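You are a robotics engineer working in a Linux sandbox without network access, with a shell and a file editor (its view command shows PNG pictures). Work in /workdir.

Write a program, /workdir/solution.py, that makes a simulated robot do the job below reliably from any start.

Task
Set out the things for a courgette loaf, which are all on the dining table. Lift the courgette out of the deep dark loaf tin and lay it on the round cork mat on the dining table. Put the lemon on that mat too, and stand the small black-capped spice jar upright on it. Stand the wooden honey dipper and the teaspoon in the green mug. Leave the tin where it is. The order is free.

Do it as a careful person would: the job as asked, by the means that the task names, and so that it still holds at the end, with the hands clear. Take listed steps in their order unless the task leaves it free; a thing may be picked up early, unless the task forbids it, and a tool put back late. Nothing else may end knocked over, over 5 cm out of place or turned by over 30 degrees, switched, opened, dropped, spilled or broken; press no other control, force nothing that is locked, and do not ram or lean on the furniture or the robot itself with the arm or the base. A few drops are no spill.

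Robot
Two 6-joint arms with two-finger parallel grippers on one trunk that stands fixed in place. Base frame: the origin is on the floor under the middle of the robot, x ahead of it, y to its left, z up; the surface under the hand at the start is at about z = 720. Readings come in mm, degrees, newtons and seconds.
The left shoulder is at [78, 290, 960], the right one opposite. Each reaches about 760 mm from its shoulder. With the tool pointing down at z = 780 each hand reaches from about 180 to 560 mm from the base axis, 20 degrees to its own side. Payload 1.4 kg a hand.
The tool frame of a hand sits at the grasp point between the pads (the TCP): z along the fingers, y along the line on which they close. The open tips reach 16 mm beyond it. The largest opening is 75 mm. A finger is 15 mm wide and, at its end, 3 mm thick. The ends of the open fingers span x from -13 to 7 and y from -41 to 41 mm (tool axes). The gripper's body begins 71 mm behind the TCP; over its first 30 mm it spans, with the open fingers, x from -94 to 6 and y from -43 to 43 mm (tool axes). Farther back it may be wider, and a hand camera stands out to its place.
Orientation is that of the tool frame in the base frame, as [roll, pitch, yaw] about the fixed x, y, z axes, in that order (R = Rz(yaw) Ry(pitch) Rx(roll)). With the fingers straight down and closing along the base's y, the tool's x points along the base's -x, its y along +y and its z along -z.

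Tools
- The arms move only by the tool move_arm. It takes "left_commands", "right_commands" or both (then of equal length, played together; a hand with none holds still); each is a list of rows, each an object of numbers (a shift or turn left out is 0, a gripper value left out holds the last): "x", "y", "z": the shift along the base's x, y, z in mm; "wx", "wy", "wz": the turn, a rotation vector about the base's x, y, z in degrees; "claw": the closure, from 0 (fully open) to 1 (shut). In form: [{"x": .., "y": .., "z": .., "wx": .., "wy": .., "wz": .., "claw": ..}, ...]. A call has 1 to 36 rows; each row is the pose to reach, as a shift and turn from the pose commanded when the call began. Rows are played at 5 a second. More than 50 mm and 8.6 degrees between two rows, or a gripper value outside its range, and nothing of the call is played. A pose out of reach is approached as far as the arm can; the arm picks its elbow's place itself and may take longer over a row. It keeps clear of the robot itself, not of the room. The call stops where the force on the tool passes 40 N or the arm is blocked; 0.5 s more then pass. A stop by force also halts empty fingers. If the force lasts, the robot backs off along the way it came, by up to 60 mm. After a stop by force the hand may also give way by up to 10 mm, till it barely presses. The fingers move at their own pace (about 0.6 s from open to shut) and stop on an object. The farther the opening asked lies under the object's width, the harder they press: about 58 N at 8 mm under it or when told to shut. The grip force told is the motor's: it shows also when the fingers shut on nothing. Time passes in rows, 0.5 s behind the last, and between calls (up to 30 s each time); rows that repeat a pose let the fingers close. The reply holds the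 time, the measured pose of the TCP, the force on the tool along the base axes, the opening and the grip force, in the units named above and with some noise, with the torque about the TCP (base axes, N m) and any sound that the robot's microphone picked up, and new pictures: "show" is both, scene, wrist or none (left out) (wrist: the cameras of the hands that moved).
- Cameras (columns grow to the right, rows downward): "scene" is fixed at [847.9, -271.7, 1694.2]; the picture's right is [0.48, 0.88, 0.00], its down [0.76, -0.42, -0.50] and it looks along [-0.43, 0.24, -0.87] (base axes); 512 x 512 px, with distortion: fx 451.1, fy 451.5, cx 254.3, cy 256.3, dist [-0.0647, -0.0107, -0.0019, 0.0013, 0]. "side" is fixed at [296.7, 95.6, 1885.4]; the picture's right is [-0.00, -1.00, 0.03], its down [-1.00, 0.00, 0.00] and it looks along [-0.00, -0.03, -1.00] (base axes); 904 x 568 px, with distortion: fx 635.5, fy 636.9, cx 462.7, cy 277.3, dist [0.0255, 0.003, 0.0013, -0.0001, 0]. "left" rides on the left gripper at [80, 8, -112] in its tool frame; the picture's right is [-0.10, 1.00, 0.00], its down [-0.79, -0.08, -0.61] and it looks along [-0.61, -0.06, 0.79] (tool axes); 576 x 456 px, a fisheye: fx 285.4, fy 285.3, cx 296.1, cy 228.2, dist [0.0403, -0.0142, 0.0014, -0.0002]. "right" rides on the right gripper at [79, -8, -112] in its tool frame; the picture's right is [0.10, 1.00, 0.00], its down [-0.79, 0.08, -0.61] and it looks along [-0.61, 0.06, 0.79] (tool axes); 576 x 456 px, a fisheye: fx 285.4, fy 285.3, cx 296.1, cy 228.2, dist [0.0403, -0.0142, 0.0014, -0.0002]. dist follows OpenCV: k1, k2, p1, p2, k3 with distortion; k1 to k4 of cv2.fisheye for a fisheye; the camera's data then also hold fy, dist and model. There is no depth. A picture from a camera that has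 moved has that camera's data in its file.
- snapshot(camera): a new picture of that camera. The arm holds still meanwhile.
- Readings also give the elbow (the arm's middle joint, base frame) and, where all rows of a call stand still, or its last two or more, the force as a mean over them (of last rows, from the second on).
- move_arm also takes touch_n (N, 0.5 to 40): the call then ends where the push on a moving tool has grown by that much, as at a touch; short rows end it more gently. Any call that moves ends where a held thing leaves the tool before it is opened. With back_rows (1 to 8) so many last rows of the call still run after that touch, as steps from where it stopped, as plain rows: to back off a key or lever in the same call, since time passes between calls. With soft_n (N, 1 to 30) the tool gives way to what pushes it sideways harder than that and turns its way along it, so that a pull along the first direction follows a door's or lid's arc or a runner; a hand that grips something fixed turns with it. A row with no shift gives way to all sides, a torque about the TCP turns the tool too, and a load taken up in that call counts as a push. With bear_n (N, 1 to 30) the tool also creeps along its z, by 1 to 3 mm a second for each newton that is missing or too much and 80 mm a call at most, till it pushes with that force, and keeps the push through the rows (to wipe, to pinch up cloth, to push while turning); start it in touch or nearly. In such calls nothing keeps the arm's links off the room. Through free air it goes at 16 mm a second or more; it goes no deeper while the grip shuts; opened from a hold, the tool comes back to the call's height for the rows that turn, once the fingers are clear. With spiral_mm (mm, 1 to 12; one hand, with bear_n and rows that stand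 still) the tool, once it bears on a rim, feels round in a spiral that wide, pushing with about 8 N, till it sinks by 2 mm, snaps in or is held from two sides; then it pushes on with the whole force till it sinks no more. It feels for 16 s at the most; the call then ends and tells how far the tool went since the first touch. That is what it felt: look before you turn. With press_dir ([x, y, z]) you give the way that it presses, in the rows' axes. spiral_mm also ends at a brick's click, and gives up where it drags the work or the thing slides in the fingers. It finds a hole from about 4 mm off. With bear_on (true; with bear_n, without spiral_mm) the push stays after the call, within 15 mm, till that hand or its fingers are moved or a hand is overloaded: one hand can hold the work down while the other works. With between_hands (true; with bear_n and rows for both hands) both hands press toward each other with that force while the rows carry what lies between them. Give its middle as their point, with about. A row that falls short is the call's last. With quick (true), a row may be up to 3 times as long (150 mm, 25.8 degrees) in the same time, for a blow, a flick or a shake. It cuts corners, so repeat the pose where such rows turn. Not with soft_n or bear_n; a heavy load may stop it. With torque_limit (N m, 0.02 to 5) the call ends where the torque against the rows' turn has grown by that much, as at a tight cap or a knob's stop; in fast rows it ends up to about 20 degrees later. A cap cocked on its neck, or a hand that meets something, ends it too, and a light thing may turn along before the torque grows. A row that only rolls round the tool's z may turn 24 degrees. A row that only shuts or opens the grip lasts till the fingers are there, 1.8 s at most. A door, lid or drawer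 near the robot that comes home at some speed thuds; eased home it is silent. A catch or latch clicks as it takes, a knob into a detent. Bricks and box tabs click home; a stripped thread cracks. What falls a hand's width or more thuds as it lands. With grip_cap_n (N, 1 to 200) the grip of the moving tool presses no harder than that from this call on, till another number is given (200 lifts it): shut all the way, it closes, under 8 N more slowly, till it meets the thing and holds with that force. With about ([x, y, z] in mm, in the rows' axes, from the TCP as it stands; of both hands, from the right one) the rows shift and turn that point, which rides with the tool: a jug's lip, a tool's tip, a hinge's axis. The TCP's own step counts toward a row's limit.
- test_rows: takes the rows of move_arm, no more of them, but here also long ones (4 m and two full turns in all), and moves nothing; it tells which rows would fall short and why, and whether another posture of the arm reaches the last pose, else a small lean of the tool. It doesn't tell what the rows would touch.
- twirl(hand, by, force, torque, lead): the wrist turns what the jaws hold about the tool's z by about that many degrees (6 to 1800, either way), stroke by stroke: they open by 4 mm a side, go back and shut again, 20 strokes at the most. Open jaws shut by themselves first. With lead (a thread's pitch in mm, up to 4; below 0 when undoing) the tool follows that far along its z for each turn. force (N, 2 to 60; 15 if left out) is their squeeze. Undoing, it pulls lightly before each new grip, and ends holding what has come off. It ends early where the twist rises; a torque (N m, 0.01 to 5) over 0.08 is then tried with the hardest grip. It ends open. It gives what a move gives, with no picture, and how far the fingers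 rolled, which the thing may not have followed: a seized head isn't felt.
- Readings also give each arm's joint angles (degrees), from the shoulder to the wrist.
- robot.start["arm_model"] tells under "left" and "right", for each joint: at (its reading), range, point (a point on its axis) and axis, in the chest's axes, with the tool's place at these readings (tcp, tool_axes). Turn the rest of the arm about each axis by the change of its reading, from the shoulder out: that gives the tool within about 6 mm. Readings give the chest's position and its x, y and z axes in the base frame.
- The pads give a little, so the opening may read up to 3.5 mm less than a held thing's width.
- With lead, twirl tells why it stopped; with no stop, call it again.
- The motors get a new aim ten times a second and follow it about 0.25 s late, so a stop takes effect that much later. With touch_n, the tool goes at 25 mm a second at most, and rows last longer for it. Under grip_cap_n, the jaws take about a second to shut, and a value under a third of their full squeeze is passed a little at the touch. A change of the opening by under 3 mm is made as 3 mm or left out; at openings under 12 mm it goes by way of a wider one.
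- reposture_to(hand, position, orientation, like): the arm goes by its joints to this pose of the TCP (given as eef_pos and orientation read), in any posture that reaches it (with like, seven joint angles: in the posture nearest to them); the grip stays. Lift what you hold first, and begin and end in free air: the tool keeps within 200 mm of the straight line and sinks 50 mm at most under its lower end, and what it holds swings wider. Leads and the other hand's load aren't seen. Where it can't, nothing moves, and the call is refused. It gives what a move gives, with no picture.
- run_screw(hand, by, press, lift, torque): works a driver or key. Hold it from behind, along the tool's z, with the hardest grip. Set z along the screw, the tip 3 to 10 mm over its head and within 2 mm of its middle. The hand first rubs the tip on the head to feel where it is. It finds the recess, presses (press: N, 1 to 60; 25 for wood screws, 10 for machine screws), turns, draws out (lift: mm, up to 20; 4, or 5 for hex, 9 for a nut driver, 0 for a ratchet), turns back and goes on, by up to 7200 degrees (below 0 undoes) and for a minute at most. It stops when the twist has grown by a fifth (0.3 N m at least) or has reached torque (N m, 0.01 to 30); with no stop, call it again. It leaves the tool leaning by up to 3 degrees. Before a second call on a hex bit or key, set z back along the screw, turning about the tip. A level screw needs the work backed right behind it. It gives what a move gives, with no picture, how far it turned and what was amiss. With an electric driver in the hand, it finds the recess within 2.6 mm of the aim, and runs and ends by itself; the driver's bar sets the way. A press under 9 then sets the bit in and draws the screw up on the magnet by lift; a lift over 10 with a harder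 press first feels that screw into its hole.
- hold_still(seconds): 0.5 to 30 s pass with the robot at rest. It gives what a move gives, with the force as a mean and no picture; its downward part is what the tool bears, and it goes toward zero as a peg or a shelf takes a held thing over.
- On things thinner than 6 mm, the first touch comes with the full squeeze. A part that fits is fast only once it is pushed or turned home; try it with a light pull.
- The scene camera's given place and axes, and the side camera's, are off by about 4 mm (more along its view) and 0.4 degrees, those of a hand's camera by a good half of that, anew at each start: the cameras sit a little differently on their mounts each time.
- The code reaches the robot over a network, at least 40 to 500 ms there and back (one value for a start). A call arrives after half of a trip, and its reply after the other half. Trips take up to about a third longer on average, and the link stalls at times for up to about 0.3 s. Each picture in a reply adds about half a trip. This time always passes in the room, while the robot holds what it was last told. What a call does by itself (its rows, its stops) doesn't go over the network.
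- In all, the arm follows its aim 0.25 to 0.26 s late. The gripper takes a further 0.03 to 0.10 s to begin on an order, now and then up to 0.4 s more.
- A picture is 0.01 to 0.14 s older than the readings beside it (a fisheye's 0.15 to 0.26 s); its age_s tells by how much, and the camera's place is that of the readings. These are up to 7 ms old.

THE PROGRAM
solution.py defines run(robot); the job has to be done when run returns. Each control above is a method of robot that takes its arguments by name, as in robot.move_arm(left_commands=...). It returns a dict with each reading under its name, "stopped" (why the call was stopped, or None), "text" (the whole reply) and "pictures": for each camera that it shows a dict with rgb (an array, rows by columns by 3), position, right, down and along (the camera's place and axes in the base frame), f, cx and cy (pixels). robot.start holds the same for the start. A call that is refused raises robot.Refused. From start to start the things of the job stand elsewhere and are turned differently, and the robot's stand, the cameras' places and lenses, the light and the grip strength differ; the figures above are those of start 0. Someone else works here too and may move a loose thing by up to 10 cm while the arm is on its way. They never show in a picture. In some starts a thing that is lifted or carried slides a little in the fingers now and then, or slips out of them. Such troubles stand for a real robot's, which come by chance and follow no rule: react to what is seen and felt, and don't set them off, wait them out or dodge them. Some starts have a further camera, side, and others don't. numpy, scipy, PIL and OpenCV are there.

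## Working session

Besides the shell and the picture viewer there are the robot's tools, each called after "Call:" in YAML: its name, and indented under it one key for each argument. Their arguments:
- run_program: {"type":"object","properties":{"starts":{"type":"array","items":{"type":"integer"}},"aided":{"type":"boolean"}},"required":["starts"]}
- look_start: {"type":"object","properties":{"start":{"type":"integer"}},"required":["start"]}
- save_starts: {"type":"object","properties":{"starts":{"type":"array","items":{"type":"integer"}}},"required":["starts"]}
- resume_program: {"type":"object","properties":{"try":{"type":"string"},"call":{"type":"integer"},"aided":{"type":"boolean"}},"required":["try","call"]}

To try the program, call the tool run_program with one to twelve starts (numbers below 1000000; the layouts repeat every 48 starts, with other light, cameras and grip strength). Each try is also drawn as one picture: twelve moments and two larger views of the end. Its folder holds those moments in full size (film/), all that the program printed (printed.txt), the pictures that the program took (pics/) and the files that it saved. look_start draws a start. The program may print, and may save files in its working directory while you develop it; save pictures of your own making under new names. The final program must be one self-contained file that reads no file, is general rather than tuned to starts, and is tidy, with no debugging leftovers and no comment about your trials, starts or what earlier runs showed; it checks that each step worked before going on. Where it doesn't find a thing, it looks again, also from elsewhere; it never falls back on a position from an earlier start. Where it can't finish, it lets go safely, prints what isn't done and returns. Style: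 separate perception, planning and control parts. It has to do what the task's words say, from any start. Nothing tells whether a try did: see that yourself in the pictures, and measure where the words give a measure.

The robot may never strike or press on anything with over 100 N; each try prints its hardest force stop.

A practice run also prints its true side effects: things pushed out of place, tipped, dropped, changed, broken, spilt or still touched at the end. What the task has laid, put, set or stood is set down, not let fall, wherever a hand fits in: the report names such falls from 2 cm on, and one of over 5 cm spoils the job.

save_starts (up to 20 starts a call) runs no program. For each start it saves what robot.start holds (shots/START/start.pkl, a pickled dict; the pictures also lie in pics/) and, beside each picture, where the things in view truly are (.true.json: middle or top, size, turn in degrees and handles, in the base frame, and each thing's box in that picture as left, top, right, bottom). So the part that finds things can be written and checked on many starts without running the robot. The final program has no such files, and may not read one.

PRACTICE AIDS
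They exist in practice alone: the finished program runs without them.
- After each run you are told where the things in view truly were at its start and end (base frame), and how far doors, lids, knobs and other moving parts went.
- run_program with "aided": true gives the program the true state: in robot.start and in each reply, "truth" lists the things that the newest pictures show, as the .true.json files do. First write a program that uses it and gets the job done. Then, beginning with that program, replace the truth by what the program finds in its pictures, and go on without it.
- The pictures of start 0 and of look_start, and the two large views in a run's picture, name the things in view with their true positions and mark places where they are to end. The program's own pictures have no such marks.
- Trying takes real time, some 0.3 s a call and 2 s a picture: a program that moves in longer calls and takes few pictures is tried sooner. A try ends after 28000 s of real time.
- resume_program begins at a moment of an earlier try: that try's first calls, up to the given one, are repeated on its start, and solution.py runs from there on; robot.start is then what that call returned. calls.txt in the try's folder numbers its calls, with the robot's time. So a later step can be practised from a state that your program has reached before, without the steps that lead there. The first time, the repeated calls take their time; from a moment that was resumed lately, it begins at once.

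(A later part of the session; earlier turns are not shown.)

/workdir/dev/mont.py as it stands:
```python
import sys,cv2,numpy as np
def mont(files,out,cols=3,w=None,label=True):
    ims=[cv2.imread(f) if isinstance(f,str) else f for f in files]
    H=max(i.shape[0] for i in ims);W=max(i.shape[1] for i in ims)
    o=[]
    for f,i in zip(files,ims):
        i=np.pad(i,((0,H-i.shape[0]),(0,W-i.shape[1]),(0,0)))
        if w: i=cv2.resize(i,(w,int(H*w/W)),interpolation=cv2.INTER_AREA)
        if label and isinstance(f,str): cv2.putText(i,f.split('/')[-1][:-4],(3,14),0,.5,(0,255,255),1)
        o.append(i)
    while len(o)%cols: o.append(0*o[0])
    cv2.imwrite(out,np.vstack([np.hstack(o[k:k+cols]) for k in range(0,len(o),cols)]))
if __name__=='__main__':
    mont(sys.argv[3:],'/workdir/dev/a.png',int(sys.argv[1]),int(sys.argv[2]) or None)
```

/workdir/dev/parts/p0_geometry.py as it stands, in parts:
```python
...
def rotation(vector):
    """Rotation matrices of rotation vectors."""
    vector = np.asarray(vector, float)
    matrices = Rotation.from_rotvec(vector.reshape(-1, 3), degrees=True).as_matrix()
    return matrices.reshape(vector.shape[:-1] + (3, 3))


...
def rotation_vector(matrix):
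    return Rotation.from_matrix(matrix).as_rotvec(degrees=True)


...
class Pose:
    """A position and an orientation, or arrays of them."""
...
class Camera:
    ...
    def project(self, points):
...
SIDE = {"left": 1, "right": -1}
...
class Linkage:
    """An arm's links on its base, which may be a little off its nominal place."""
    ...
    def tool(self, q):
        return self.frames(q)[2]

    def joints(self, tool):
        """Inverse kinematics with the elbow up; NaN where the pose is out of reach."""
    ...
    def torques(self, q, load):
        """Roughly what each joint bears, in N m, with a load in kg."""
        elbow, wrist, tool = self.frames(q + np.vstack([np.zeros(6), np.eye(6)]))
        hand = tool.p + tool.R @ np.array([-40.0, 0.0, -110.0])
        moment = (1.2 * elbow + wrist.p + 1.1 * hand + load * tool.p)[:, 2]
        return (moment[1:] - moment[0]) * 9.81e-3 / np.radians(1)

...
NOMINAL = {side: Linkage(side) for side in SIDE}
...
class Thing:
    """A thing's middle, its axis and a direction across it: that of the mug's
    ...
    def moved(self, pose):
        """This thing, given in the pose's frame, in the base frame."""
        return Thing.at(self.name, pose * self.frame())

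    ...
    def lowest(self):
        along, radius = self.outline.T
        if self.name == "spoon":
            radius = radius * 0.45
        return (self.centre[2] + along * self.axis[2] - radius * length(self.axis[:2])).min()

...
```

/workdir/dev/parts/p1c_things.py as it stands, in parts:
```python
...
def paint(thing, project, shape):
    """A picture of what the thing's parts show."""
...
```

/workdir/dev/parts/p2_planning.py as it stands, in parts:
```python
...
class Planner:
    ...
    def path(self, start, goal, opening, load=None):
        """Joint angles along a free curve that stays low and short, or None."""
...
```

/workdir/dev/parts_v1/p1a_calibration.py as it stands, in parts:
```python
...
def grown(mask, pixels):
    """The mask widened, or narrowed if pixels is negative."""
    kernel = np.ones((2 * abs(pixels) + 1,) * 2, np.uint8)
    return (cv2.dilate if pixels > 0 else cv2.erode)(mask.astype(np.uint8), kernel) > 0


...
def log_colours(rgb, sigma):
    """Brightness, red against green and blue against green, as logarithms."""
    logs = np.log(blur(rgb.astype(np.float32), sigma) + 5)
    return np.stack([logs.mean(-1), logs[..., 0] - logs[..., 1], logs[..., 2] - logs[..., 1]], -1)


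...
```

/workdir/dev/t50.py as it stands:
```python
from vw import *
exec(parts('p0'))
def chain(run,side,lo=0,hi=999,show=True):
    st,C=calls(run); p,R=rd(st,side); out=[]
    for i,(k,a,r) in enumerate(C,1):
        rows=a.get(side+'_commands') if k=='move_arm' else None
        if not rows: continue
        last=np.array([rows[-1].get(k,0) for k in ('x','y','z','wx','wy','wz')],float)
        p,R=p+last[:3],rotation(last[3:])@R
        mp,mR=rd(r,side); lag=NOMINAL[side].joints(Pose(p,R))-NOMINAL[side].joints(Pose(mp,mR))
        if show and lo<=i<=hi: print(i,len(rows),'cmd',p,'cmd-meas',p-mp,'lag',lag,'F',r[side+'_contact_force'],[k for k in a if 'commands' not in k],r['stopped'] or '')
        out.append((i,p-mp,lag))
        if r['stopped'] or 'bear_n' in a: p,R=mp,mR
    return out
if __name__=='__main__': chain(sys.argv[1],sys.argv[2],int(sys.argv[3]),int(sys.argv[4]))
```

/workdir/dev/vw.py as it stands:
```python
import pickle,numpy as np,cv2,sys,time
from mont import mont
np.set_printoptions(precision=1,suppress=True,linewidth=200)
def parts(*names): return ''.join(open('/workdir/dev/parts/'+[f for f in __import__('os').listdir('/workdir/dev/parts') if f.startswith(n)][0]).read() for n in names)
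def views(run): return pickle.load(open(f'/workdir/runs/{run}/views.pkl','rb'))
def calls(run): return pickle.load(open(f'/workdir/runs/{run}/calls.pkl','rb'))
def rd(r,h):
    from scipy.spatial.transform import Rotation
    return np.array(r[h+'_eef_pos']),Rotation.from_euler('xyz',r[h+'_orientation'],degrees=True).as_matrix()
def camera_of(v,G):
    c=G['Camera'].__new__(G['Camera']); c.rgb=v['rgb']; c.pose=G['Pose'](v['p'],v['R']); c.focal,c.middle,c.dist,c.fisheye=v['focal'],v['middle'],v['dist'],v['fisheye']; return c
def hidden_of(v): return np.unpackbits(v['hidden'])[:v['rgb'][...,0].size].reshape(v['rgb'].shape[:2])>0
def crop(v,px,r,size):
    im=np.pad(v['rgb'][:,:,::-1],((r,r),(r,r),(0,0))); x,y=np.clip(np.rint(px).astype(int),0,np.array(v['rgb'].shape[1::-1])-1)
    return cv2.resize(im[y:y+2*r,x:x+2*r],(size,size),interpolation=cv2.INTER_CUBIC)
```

View /workdir/dev/a.png

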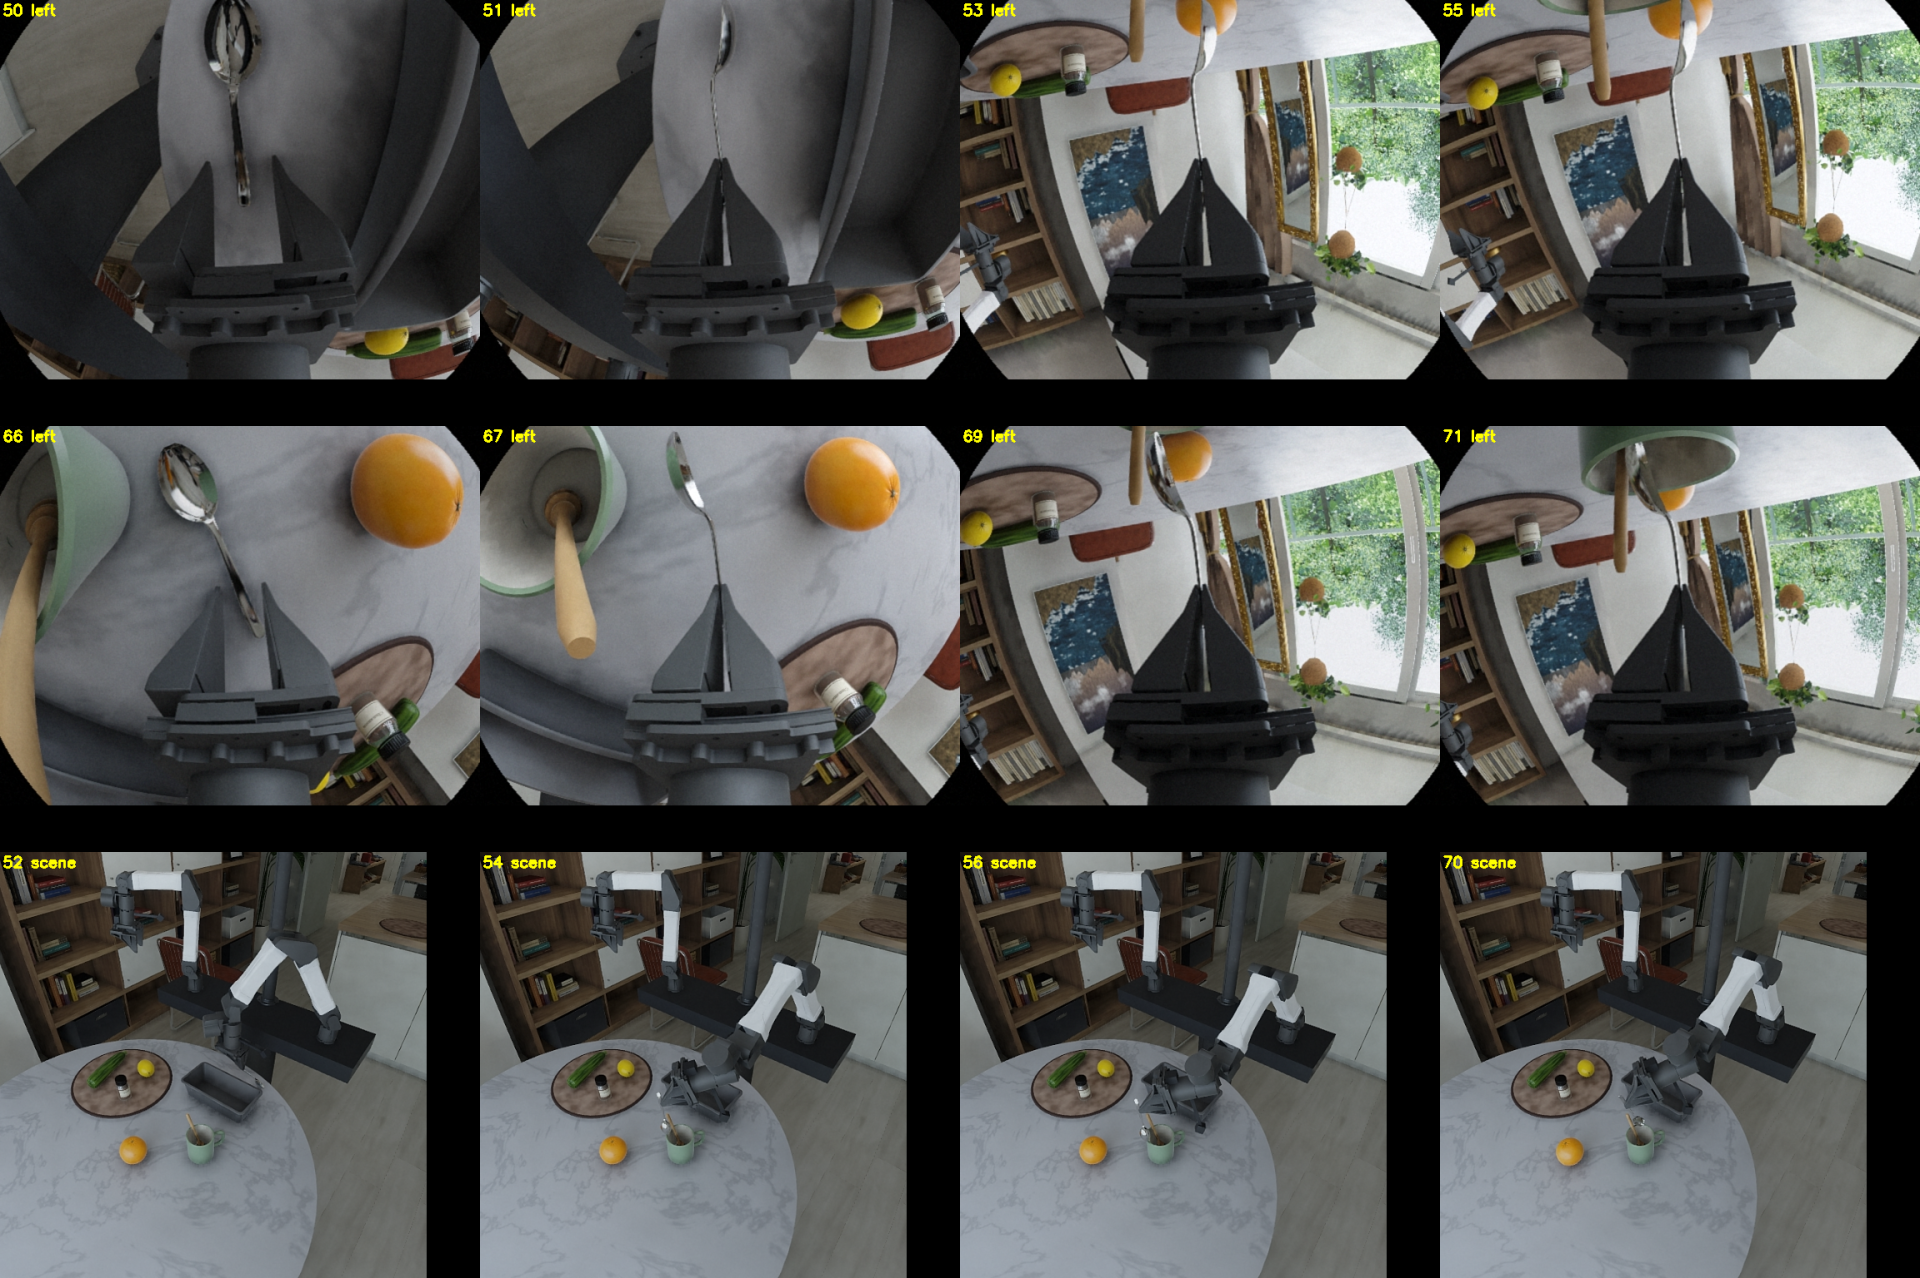

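```bash
cd /workdir/dev; cat > t51.py <<'E'
from vw import *
import glob,os
exec(parts('p0'))
FRICTION = np.array([0.1, 0.05, 0.1, 0.15, 0.1, 0.1]); FPN = np.array([0.0, 0.055, 0.08, 0.1, 0.1, 0.0])
def chain(run,side):
    st,C=calls(run); p,R=rd(st,side); out=[]; L=NOMINAL[side]; last_m=L.joints(Pose(p,R)); sign=np.zeros(6); w=75; since=0
    for i,(k,a,r) in enumerate(C,1):
        rows=a.get(side+'_commands') if k=='move_arm' else None
        if not rows: continue
        A=np.array([[x.get(k,0) for k in ('x','y','z','wx','wy','wz')] for x in rows],float)
        Q=L.joints(Pose(np.vstack([p,p+A[:,:3]]),np.concatenate([R[None],rotation(A[:,3:])@R])))
        p,R=p+A[-1,:3],rotation(A[-1,3:])@R
        mp,mR=rd(r,side); m=L.joints(Pose(mp,mR)); lag=Q[-1]-m
        # free travel of the command in its last direction
        run_=np.zeros(6)
        for j in range(6):
            d=np.diff(Q[:,j]); s=np.sign(d[-1]); k2=len(d)
            while k2>0 and np.sign(d[k2-1])==s: k2-=1
            run_[j]=d[k2:].sum()
        out.append(dict(run=run,side=side,i=i,lag=lag,dp=p-mp,travel=run_,tau=L.torques(m,0.),m=m,w=r[side+'_gripper_width'],f=r[side+'_finger_force'],stop=r['stopped'],bear='bear_n' in a,since=since))
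        since+=1
        if r['stopped'] or 'bear_n' in a: p,R=mp,mR; since=0
    return out
if __name__=='__main__':
  for run in sorted(os.path.basename(d) for d in glob.glob('/workdir/runs/01[13]_*') if os.path.exists(d+'/calls.pkl')):
    for side in SIDE:
        D=[d for d in chain(run,side) if not d['stop'] and not d['bear'] and d['f']<3]
        line=f'{run:13s} {side[0]} n{len(D):3d}'
        for j in range(6):
            S=[d for d in D if abs(d['travel'][j])>5 and np.isfinite(d['lag'][j])]
            if len(S)<6: line+=' |      -     '; continue
            s=np.sign([d['travel'][j] for d in S]); y=np.array([d['lag'][j] for d in S]); band=np.array([FRICTION[j]+FPN[j]*abs(d['tau'][j]) for d in S])
            c=np.linalg.lstsq(np.column_stack([np.ones(len(S)),s*band]),y,rcond=None)[0]
            line+=' | %5.2f %3.1f %4.2f'%(c[0],c[1],np.std(y-c[0]-c[1]*s*band))
        print(line)
E
python3 t51.py
```

```text
011_start13   l n 23 | -0.33 0.8 0.60 | -0.08 1.8 0.78 | -1.12 0.4 1.79 |  1.53 5.7 1.42 |      -      | -0.26 0.9 0.62
011_start13   r n 24 | -0.04 1.8 0.12 |  0.12 1.3 0.13 | -0.38 1.0 0.34 |  0.25 2.0 0.21 |      -      |      -     
011_start14   l n 23 | -0.27 -0.4 0.88 | -0.31 1.6 1.07 | -0.52 -0.0 1.82 |      -      | -0.56 0.5 1.08 | -0.07 2.7 0.24
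011_start14   r n 26 |  0.02 1.6 0.12 | -0.07 1.2 0.24 | -0.25 1.2 0.39 |  0.09 1.8 0.31 |      -      |  0.01 3.4 0.11
011_start15   l n 21 |  0.02 1.4 0.12 | -0.21 1.4 0.75 | -0.50 -0.5 1.67 |  0.03 0.6 0.59 |  0.20 2.6 0.13 | -0.04 3.2 0.25
011_start15   r n 22 | -0.14 3.6 0.06 | -0.21 1.3 0.21 |  0.04 0.7 0.39 | -0.15 1.9 0.18 |      -      |  0.01 3.4 0.20
011_start16   l n 18 | -0.14 0.7 0.32 | -0.95 1.6 1.16 | -0.33 1.5 0.36 |  0.04 -1.2 0.86 |      -      | -0.22 1.5 0.67
011_start16   r n 29 | -0.12 2.7 0.12 | -0.16 1.1 0.12 |  0.18 0.4 0.27 |  0.02 1.9 0.26 |      -      |  0.04 2.7 0.12
011_start17   l n 19 |  0.03 2.0 0.10 | -0.01 1.5 0.45 | -0.28 0.2 1.28 |  1.01 9.5 1.04 |      -      | -0.10 0.8 0.46
011_start17   r n 27 | -0.07 2.6 0.21 | -0.21 1.3 0.26 |  0.14 0.9 0.42 | -0.09 1.3 0.31 |  0.03 3.8 0.08 | -0.06 3.4 0.19
011_start18   l n 21 | -0.16 2.6 0.20 | -0.18 1.5 0.84 | -0.69 0.3 1.46 |  0.97 4.7 1.22 |      -      | -0.30 4.2 0.24
011_start18   r n 34 | -0.16 3.6 0.16 | -0.10 1.3 0.35 | -0.30 1.7 0.59 |  0.00 2.3 0.40 |      -      |  0.07 4.4 0.20
011_start19   l n 28 | -0.03 2.5 0.40 | -1.15 0.8 1.94 |  0.24 -0.2 1.07 |  0.28 3.6 1.06 |  0.25 3.8 0.45 | -0.01 3.8 0.16
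011_start19   r n 29 | -0.02 2.5 0.07 | -0.09 1.3 0.11 | -0.16 0.9 0.20 |  0.01 2.1 0.32 | -0.06 2.4 0.10 | -0.03 2.5 0.12
011_start20   l n 21 | -0.23 2.8 0.37 | -0.11 1.7 0.86 | -0.70 -1.2 1.80 |  1.58 8.0 0.77 | -0.29 5.1 0.30 | -0.47 3.8 0.35
011_start20   r n 25 | -0.07 2.9 0.14 |  0.04 1.1 0.24 | -0.23 0.8 0.47 |  0.09 0.8 0.39 |      -      | -0.01 2.2 0.13
011_start21   l n 19 |  0.08 1.9 0.25 | -0.32 1.9 1.20 | -0.68 0.3 1.62 |  1.16 7.0 0.85 |  0.28 2.6 0.28 | -0.13 0.8 0.53
011_start21   r n 34 | -0.26 4.0 0.33 | -0.51 1.4 0.46 |  1.09 0.7 1.24 | -1.40 -1.0 1.17 |      -      | -0.05 4.0 0.28
011_start22   l n 18 | -0.08 0.8 0.27 | -0.04 1.2 0.26 | -1.50 1.0 1.48 |  1.74 8.0 0.84 |  0.31 0.5 0.42 | -0.05 3.8 0.35
011_start22   r n 26 | -0.16 2.7 0.19 | -0.08 1.3 0.18 | -0.38 1.7 0.18 |  0.13 2.4 0.30 |      -      | -0.03 2.6 0.27
011_start3    l n 26 |  0.13 1.8 0.09 | -1.10 0.0 1.38 |  1.07 -1.7 2.48 |  0.18 0.7 0.95 |      -      |  0.13 3.6 0.16
011_start3    r n 21 | -0.20 3.0 0.11 | -0.10 1.3 0.27 | -0.19 0.9 0.22 | -0.01 1.0 0.20 | -0.07 4.0 0.05 | -0.04 3.2 0.18
011_start6    l n 22 | -0.22 2.6 0.21 | -0.63 0.7 0.97 | -0.41 2.3 1.94 |  1.54 11.2 0.52 |      -      | -0.26 2.9 0.33
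011_start6    r n 37 |  0.04 1.3 0.10 | -0.14 1.4 0.32 | -0.34 0.8 0.67 |  0.06 1.7 0.19 |      -      | -0.01 1.7 0.19
013_start12   l n 68 | -0.24 -1.9 0.31 | -0.09 1.3 1.46 | -2.14 2.5 2.37 |  1.69 1.0 1.99 | -0.26 3.6 0.39 |  0.08 1.1 0.50
013_start12   r n 56 | -0.02 1.9 0.14 | -0.10 1.2 0.26 | -0.04 0.7 0.39 | -0.02 1.6 0.26 | -0.02 3.3 0.15 | -0.02 2.3 0.17
013_start16   l n 74 | -1.18 -8.2 1.49 |  1.37 1.1 2.40 | -6.93 2.6 5.89 |  5.00 -0.4 4.85 | -0.57 2.2 2.09 | -0.86 1.6 2.02
013_start16   r n 41 | -0.04 2.7 0.14 | -0.24 1.3 0.24 |  0.18 0.6 0.41 | -0.09 1.8 0.29 | -0.03 3.6 0.18 |  0.12 3.5 0.16
013_start17   l n 26 | -0.28 1.2 0.44 | -0.55 1.8 0.71 |  0.29 -0.1 1.38 |  0.17 -0.3 1.47 | -0.10 1.7 0.42 |  0.30 2.1 0.59
013_start17   r n 26 | -0.10 3.0 0.11 | -0.25 1.5 0.20 | -0.28 1.6 0.29 | -0.10 1.6 0.30 | -0.05 4.0 0.06 | -0.11 3.6 0.18
013_start19   l n 22 |  0.13 0.4 0.28 | -0.05 2.1 0.90 | -2.46 4.2 1.91 |  2.49 13.1 0.97 |  0.09 3.5 0.27 |  0.15 2.5 0.31
013_start19   r n 25 |  0.03 2.3 0.06 | -0.10 1.3 0.25 |  0.01 0.9 0.44 | -0.03 1.2 0.18 | -0.03 2.8 0.09 |  0.07 2.9 0.21
013_start6    l n 42 | -0.03 1.7 0.39 | -0.45 1.4 0.87 | -1.05 0.6 1.43 |  1.52 0.4 2.00 | -0.31 2.9 0.57 |  0.26 1.9 0.54
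013_start6    r n 36 |  0.05 1.6 0.16 | -0.12 1.4 0.30 | -0.01 1.1 0.68 | -0.24 1.0 0.39 | -0.01 3.6 0.12 |  0.04 3.3 0.23
```

```bash
cd /workdir/dev; cat > t52.py <<'E'
from vw import *
exec(parts('p0'))
run=sys.argv[1]; side='left'
st,C=calls(run); p,R=rd(st,side); shown=0
for i,(k,a,r) in enumerate(C,1):
    rows=a.get(side+'_commands') if k=='move_arm' else None
    if not rows: continue
    last=np.array([rows[-1].get(k,0) for k in ('x','y','z','wx','wy','wz')],float)
    p,R=p+last[:3],rotation(last[3:])@R
    mp,mR=rd(r,side)
    if i>int(sys.argv[2]) and i<int(sys.argv[3]):
        print(i,len(rows),'step',last[:3],'meas',mp,'cmd-meas',p-mp,rotation_vector(R@mR.T),[k for k in a if 'commands' not in k],r['stopped'] or '')
        if 'bear_n' in a and not shown: shown=1; print(r['text'])
    if r['stopped']: p,R=mp,mR
E
python3 t52.py 013_start19 90 150 | cut -c1-250 | grep -v truth
```

```text
96 11 step [ 125.3 -122.6 -246.9] meas [303.4 389.8 793.7] cmd-meas [-0.6 -3.2 -1.6] [-0.9  0.2  0.1] [] 
98 7 step [  5.6 -12.7 -26.5] meas [309.  378.  766.7] cmd-meas [-0.5 -4.1 -1.2] [-0.8  0.   0.1] [] 
100 7 step [  3.7 -11.3 -27.1] meas [312.5 366.1 740. ] cmd-meas [-0.3 -3.6 -1.6] [-0.5  0.1  0.4] [] 
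102 6 step [0. 0. 0.] meas [312.6 366.  733.7] cmd-meas [-0.4 -3.5  4.7] [-0.4  0.2  0.2] ['bear_n', 'press_dir'] 
time_s: 217.9
left_eef_pos: [312.6, 366.0, 733.7]
left_orientation: [-177.3, -19.0, -74.4]
left_contact_force: [-3.4, 1.0, 6.9]
left_mean force: [-2.44, 0.64, 5.64]
left_torque: [0.1, -0.08, 0.05]
left_gripper_width: 42.8
left_finger_force: 0.1
left_joint angles: [-35.4, 34.0, 0.0, 134.7, 15.2, 71.2, 69.9]
left_elbow: [196.9, 397.0, 1178.9]
right_eef_pos: [181.2, -506.9, 1043.2]
right_orientation: [179.8, 10.3, 119.2]
right_contact_force: [2.2, -2.1, 1.9]
right_mean force: [1.89, -1.82, 2.03]
right_torque: [0.02, 0.05, -0.03]
right_gripper_width: 75.0
right_finger_force: 0.1
right_joint angles: [-59.8, -5.1, 0.0, 94.1, 80.7, 90.0, 0.9]
right_elbow: [58.1, -297.1, 1222.9]
left joints allow a turn about the tool's z of: [200.0, -40.0]
chest position: [-0.0, 0.0, 959.8]
chest axes: [[1.0, 0.0, 0.0001], [0.0, 1.0, 0.0], [-0.0001, 0.0, 1.0]]
103 8 step [0. 0. 0.] meas [315.7 366.7 733.5] cmd-meas [-3.5 -4.2  4.9] [-0.3  0.9 -0.2] ['grip_cap_n', 'bear_n', 'press_dir'] 
104 8 step [ 6.8  3.9 50.5] meas [315.7 364.6 773.3] cmd-meas [ 3.2  1.8 15.7] [ 0.8 -0.5  0. ] [] 
107 27 step [ 280.7 -144.1  169.8] meas [600.4 225.7 953.2] cmd-meas [-0.7 -3.4  5.5] [ 0.2  0.4 -0.6] [] 
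110 3 step [ 4.3 -2.5  6.7] meas [600.8 222.2 953.8] cmd-meas [ 3.1 -2.4 11.6] [ 0.4 -0.3 -0.2] [] 
111 3 step [1.2 1.1 1.8] meas [602.4 222.5 955.4] cmd-meas [ 2.8 -1.6 11.8] [0.4 0.  0.2] [] 
112 8 step [ -9.8   8.8 -58.4] meas [596. 228. 903.] cmd-meas [-0.6  1.8  5.8] [0.  0.7 0.1] [] 
115 9 step [ -7.2   3.1 -61.3] meas [589.9 231.9 843. ] cmd-meas [-1.7  1.   4.5] [ 0.1  0.6 -0.5] [] 
116 1 step [2.8 0.4 7.7] meas [590.5 231.9 844. ] cmd-meas [ 0.4  1.4 11.2] [ 0.4 -0.1  0.1] [] 
117 2 step [0. 0. 0.] meas [590.9 232.5 843.6] cmd-meas [ 0.   0.8 11.6] [ 0.1 -0.   0. ] [] 
118 9 step [-48.   28.2  39.4] meas [545.6 261.5 879.2] cmd-meas [-2.7 -0.  15.4] [ 0.2 -0.1 -0.3] [] 
119 19 step [ 37.2 -66.3  49.9] meas [579.4 196.6 934. ] cmd-meas [ 0.6 -1.4 10.5] [ 0.6  0.2 -0.6] [] 
122 14 step [-344.3 -247.7 -139.5] meas [238.6 -53.1 799.2] cmd-meas [-2.8  0.6  5.9] [0.6 0.4 0.3] [] 
124 7 step [  3.2  13.7 -29.7] meas [238.6 -41.4 768.1] cmd-meas [0.4 2.6 7.3] [ 0.5  0.3 -0.2] [] 
125 4 step [  4.5 -10.   11.7] meas [240.8 -43.3 768.5] cmd-meas [ 2.6 -5.5 18.6] [-1.3 -0.7 -0.1] [] 
126 3 step [-1.2 -0.7  3.4] meas [241.3 -45.8 772. ] cmd-meas [ 0.9 -3.8 18.5] [-0.9 -0.6  0.3] [] 
128 7 step [ -1.   22.5 -42.1] meas [240.2 -30.9 742.4] cmd-meas [1.  3.8 5.9] [1.  0.1 0.1] [] 
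129 3 step [ 1.9 -2.5  1.3] meas [241.7 -31.5 740.3] cmd-meas [1.5 1.8 9.3] [ 0.8 -0.2  0. ] [] 
130 3 step [ 0.8 -5.6  8. ] meas [242.2 -33.7 743.8] cmd-meas [ 1.8 -1.5 13.9] [-0.3 -0.5  0.2] [] 
132 6 step [0. 0. 0.] meas [243.4 -34.9 739.6] cmd-meas [ 0.6 -0.3 18.1] [ 0.1 -0.3  0.1] ['bear_n', 'press_dir'] 
133 14 step [0. 0. 0.] meas [244.5 -35.8 738.9] cmd-meas [-0.5  0.6 18.8] [0.2 0.2 0.2] ['grip_cap_n', 'bear_n', 'press_dir'] 
134 7 step [ 2.   1.2 48. ] meas [244.6 -31.3 761.3] cmd-meas [ 1.4 -2.7 44.4] [-0.6 -0.1  0.1] [] 
135 5 step [-0.7 -3.4 22.8] meas [244.9 -34.5 784.7] cmd-meas [ 0.3 -2.9 43.8] [-0.7 -0.2  0.2] [] 
138 26 step [356.2 276.2 154.5] meas [603.1 237.4 954. ] cmd-meas [-1.7  1.4 29. ] [-0.3  1.1  0.6] [] 
141 4 step [ 7.5 -1.1 10.4] meas [606.5 238.5 957.6] cmd-meas [ 2.4 -0.8 35.8] [-0.2 -0.3  0.4] [] 
142 9 step [-10.4  -7.  -56.4] meas [599.6 233.  906.4] cmd-meas [-1.1 -2.4 30.5] [-0.2  0.3  0. ] [] 
145 9 step [ -8.8  -9.  -60.3] meas [591.4 224.2 846.6] cmd-meas [-1.7 -2.6 30. ] [-0.1  0.3 -0.1] [] 
146 1 step [2.3 3.5 7.5] meas [591.7 226.7 846.8] cmd-meas [ 0.3 -1.6 37.3] [-0.2 -0.1 -0.1] [] 
147 2 step [0. 0. 0.] meas [591.5 226.2 846.6] cmd-meas [ 0.5 -1.1 37.5] [-0.2 -0.2 -0. ] [] 
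148 10 step [-50.9  20.8  40.7] meas [544.6 245.  886.6] cmd-meas [-3.5  0.9 38.2] [ 0.3  0.1 -0.1] [] 
149 21 step [54.4 21.1 36.4] meas [595.8 266.6 928.8] cmd-meas [-0.4  0.4 32.4] [-0.6  0.9  0.5] [] 
```

```bash
cd /workdir/dev; python3 t50.py 013_start12 right 16 40 | cut -c1-220; sed -n 7,22p ../runs/013_start12/log.txt | cut -c1-200
```

```text
17 19 cmd [417.4  90.6 802.7] cmd-meas [-2.3 -2.2 -9.7] lag [ 0.1  0.7  0.8 -0.5  0.1 -0.6] F [0.2, -0.3, 2.0] [] 
19 6 cmd [422.5 106.  771.4] cmd-meas [ 0.2  0.6 -5.1] lag [ 0.1  0.   1.2 -1.6  0.2  0.2] F [-6.1, -7.1, 1.0] [] 
20 4 cmd [422.4 105.7 776.4] cmd-meas [2.6 3.  9.6] lag [ 0.1 -1.   0.  -0.2  0.2  0.1] F [6.6, 5.2, -1.2] [] 
21 2 cmd [422.4 105.7 776.4] cmd-meas [2.4 3.  9.3] lag [ 0.1 -1.1  0.1 -0.3  0.2  0.1] F [2.5, 1.4, -1.7] [] 
22 8 cmd [419.9  78.1 832.5] cmd-meas [ 0.6 -0.5  9.2] lag [-0.3 -1.3  0.5  0.2 -0.6 -0.5] F [4.3, 3.9, -0.9] [] 
23 24 cmd [ 175.9 -504.5 1040. ] cmd-meas [-1.8  2.2 -0.2] lag [ 0.3 -0.4  0.4  0.2  0.7  0.6] F [2.4, -1.4, 1.9] [] 
28 25 cmd [414.6  89.4 802.5] cmd-meas [-1.4 -1.2 -7.8] lag [-0.1  1.2 -0.6  0.5 -0.4 -0.5] F [0.2, 0.1, 2.4] [] 
30 6 cmd [420.6 105.3 772.3] cmd-meas [-1.   0.8 -4.7] lag [ 0.1  0.8 -0.5  0.1 -0.2  0. ] F [-5.4, -5.2, 0.3] [] 
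31 4 cmd [423.1 104.5 784.3] cmd-meas [1.4 1.6 4.3] lag [ 0.1 -0.7  0.6 -0.7  0.3  0.2] F [-3.5, -4.7, -1.3] [] 
33 6 cmd [424.1 116.1 745.5] cmd-meas [-2.2 -1.5 -6.7] lag [ 0.1  0.6  0.3 -0.3  0.2  0.2] F [-1.9, -3.5, 1.3] [] 
34 4 cmd [421.6 114.7 754.3] cmd-meas [-1.2 -0.5  4.4] lag [ 0.  -0.7  0.3  0.5 -0.1 -0. ] F [7.6, 7.5, -1.4] [] 
36 8 cmd [421.6 114.7 754.3] cmd-meas [0.4 1.6 5.8] lag [-0.  -0.6 -0.   0.3 -0.3 -0.1] F [2.7, 1.9, 0.1] ['grip_cap_n'] 
37 12 cmd [424.3 114.4 853.5] cmd-meas [ 5.8  6.9 22.6] lag [-0.  -1.7 -1.5  0.1 -0.3 -0.2] F [-2.7, -1.5, -4.1] [] 
38 4 cmd [428.  120.2 869.3] cmd-meas [ 3.2  6.7 17.6] lag [ 0.2 -2.1  0.7 -1.4 -0.2 -0.1] F [11.7, 11.0, -2.4] [] 
c16 v6   look mug [0.8 4.4 0. ] 0 dipper [2.5 4.9 3.5] -1
c16 v6 courgette right grasps 174 spots 760 cost 5.1 hold [-3.7 -0.   2.3] axis [ 93.4  -0.  -35.7] open 58.8
c18 v7   look right mug [1.2 4.1 0. ] 0 dipper [2.5 5.  3.5] -1
c20 v7 SETBACK something holds the hand back
c24 v7   visit left [422.9 102.  747.5]
c26 v9   look left scene dipper [1.6 4.2 3.5] -1
c27 v9 courgette right grasps 166 spots 760 cost 5.0 hold [-2.7 -0.   2.2] axis [ 92.5  -0.  -38.1] open 60.5
c29 v10   look right dipper [1.6 4.2 3.5] -1
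c31 v10   miss [ 0.2  0.8 -0.2]
c32 v10   no registration
c32 v11   look right dipper [1.6 4.2 3.5] -1
c34 v11   miss [ 0.7 -0.1  2.2]
c35 v11   no registration
c35 v12   look right dipper [1.6 4.2 3.5] -1
c36 v12   gripped 41.7 9.7
c38 v12   miss [-2.4 -0.6 -5.3]
```

```bash
cd /workdir/dev; cat > t53.py <<'E'
from data import *
exec(parts('p0','p1a','p1b','p1c_th'))
runs=sys.argv[2:] ; which=sys.argv[1]
ims=[]
for run in runs:
    V=views(run); back=None; valid=None
    for i,v in enumerate(V):
        if v['name']!='scene': continue
        cam=camera_of(v,globals()); hid=hidden_of(v); col=log_colours(v['rgb'],0.6)
        loads=[Thing(**a['load']).moved(Linkage(s,a['base']).tool(a['q'])) for s,a in v['arms'].items() if a['load']]
        cover=hid.copy()
        if loads:
            P=paint(loads[0],cam.project,hid.shape); cover|=grown(P>0,18)
            if loads[0].name==which and loads[0].axis[2]<-.5 and loads[0].lowest()>812:
                px=cam.project(loads[0].centre+25*loads[0].axis); r=45
                d=np.abs(col-back)@[1,1,1]; d=np.clip(d*400,0,255).astype(np.uint8); d=np.dstack([d,d,d]); d[~valid]=(80,0,0)
                a=crop(v,px,r,240); b=crop(dict(rgb=d[:,:,::-1]),px,r,240)
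                for m,c in ((P>0,(0,0,255)),(hid,(255,200,0))):
                    mm=crop(dict(rgb=np.dstack([m.astype(np.uint8)*255]*3)),px,r,240)[...,0]>128
                    cs,_=cv2.findContours(mm.astype(np.uint8),cv2.RETR_LIST,cv2.CHAIN_APPROX_NONE); cv2.drawContours(b,cs,-1,c,1)
                a=np.clip(a*1.3,0,255).astype(np.uint8); cv2.putText(a,f"{run[1:3]}:{run.split('start')[1]}:{i}",(3,18),0,.5,(0,255,255),1)
                ims.append(np.hstack([a,b]))
        if back is None: back=col.copy(); valid=~cover
        else: back[~cover]=col[~cover]; valid|=~cover
print(len(ims)); mont(ims[:28],'a.png',4,480)
E
cat mont.py; cd /workdir/runs; R=$(ls -d 013_start{6,12,16,17,19} 011_* 010_* | tr '\n' ' '); cd ../dev; python3 t53.py spoon $R
```

```text
import sys,cv2,numpy as np
def mont(files,out,cols=3,w=None,label=True):
    ims=[cv2.imread(f) if isinstance(f,str) else f for f in files]
    H=max(i.shape[0] for i in ims);W=max(i.shape[1] for i in ims)
    o=[]
    for f,i in zip(files,ims):
        i=np.pad(i,((0,H-i.shape[0]),(0,W-i.shape[1]),(0,0)))
        if w: i=cv2.resize(i,(w,int(H*w/W)),interpolation=cv2.INTER_AREA)
        if label and isinstance(f,str): cv2.putText(i,f.split('/')[-1][:-4],(3,14),0,.5,(0,255,255),1)
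        o.append(i)
    while len(o)%cols: o.append(0*o[0])
    cv2.imwrite(out,np.vstack([np.hstack(o[k:k+cols]) for k in range(0,len(o),cols)]))
if __name__=='__main__':
    mont(sys.argv[3:],'/workdir/dev/a.png',int(sys.argv[1]),int(sys.argv[2]) or None)
22
```

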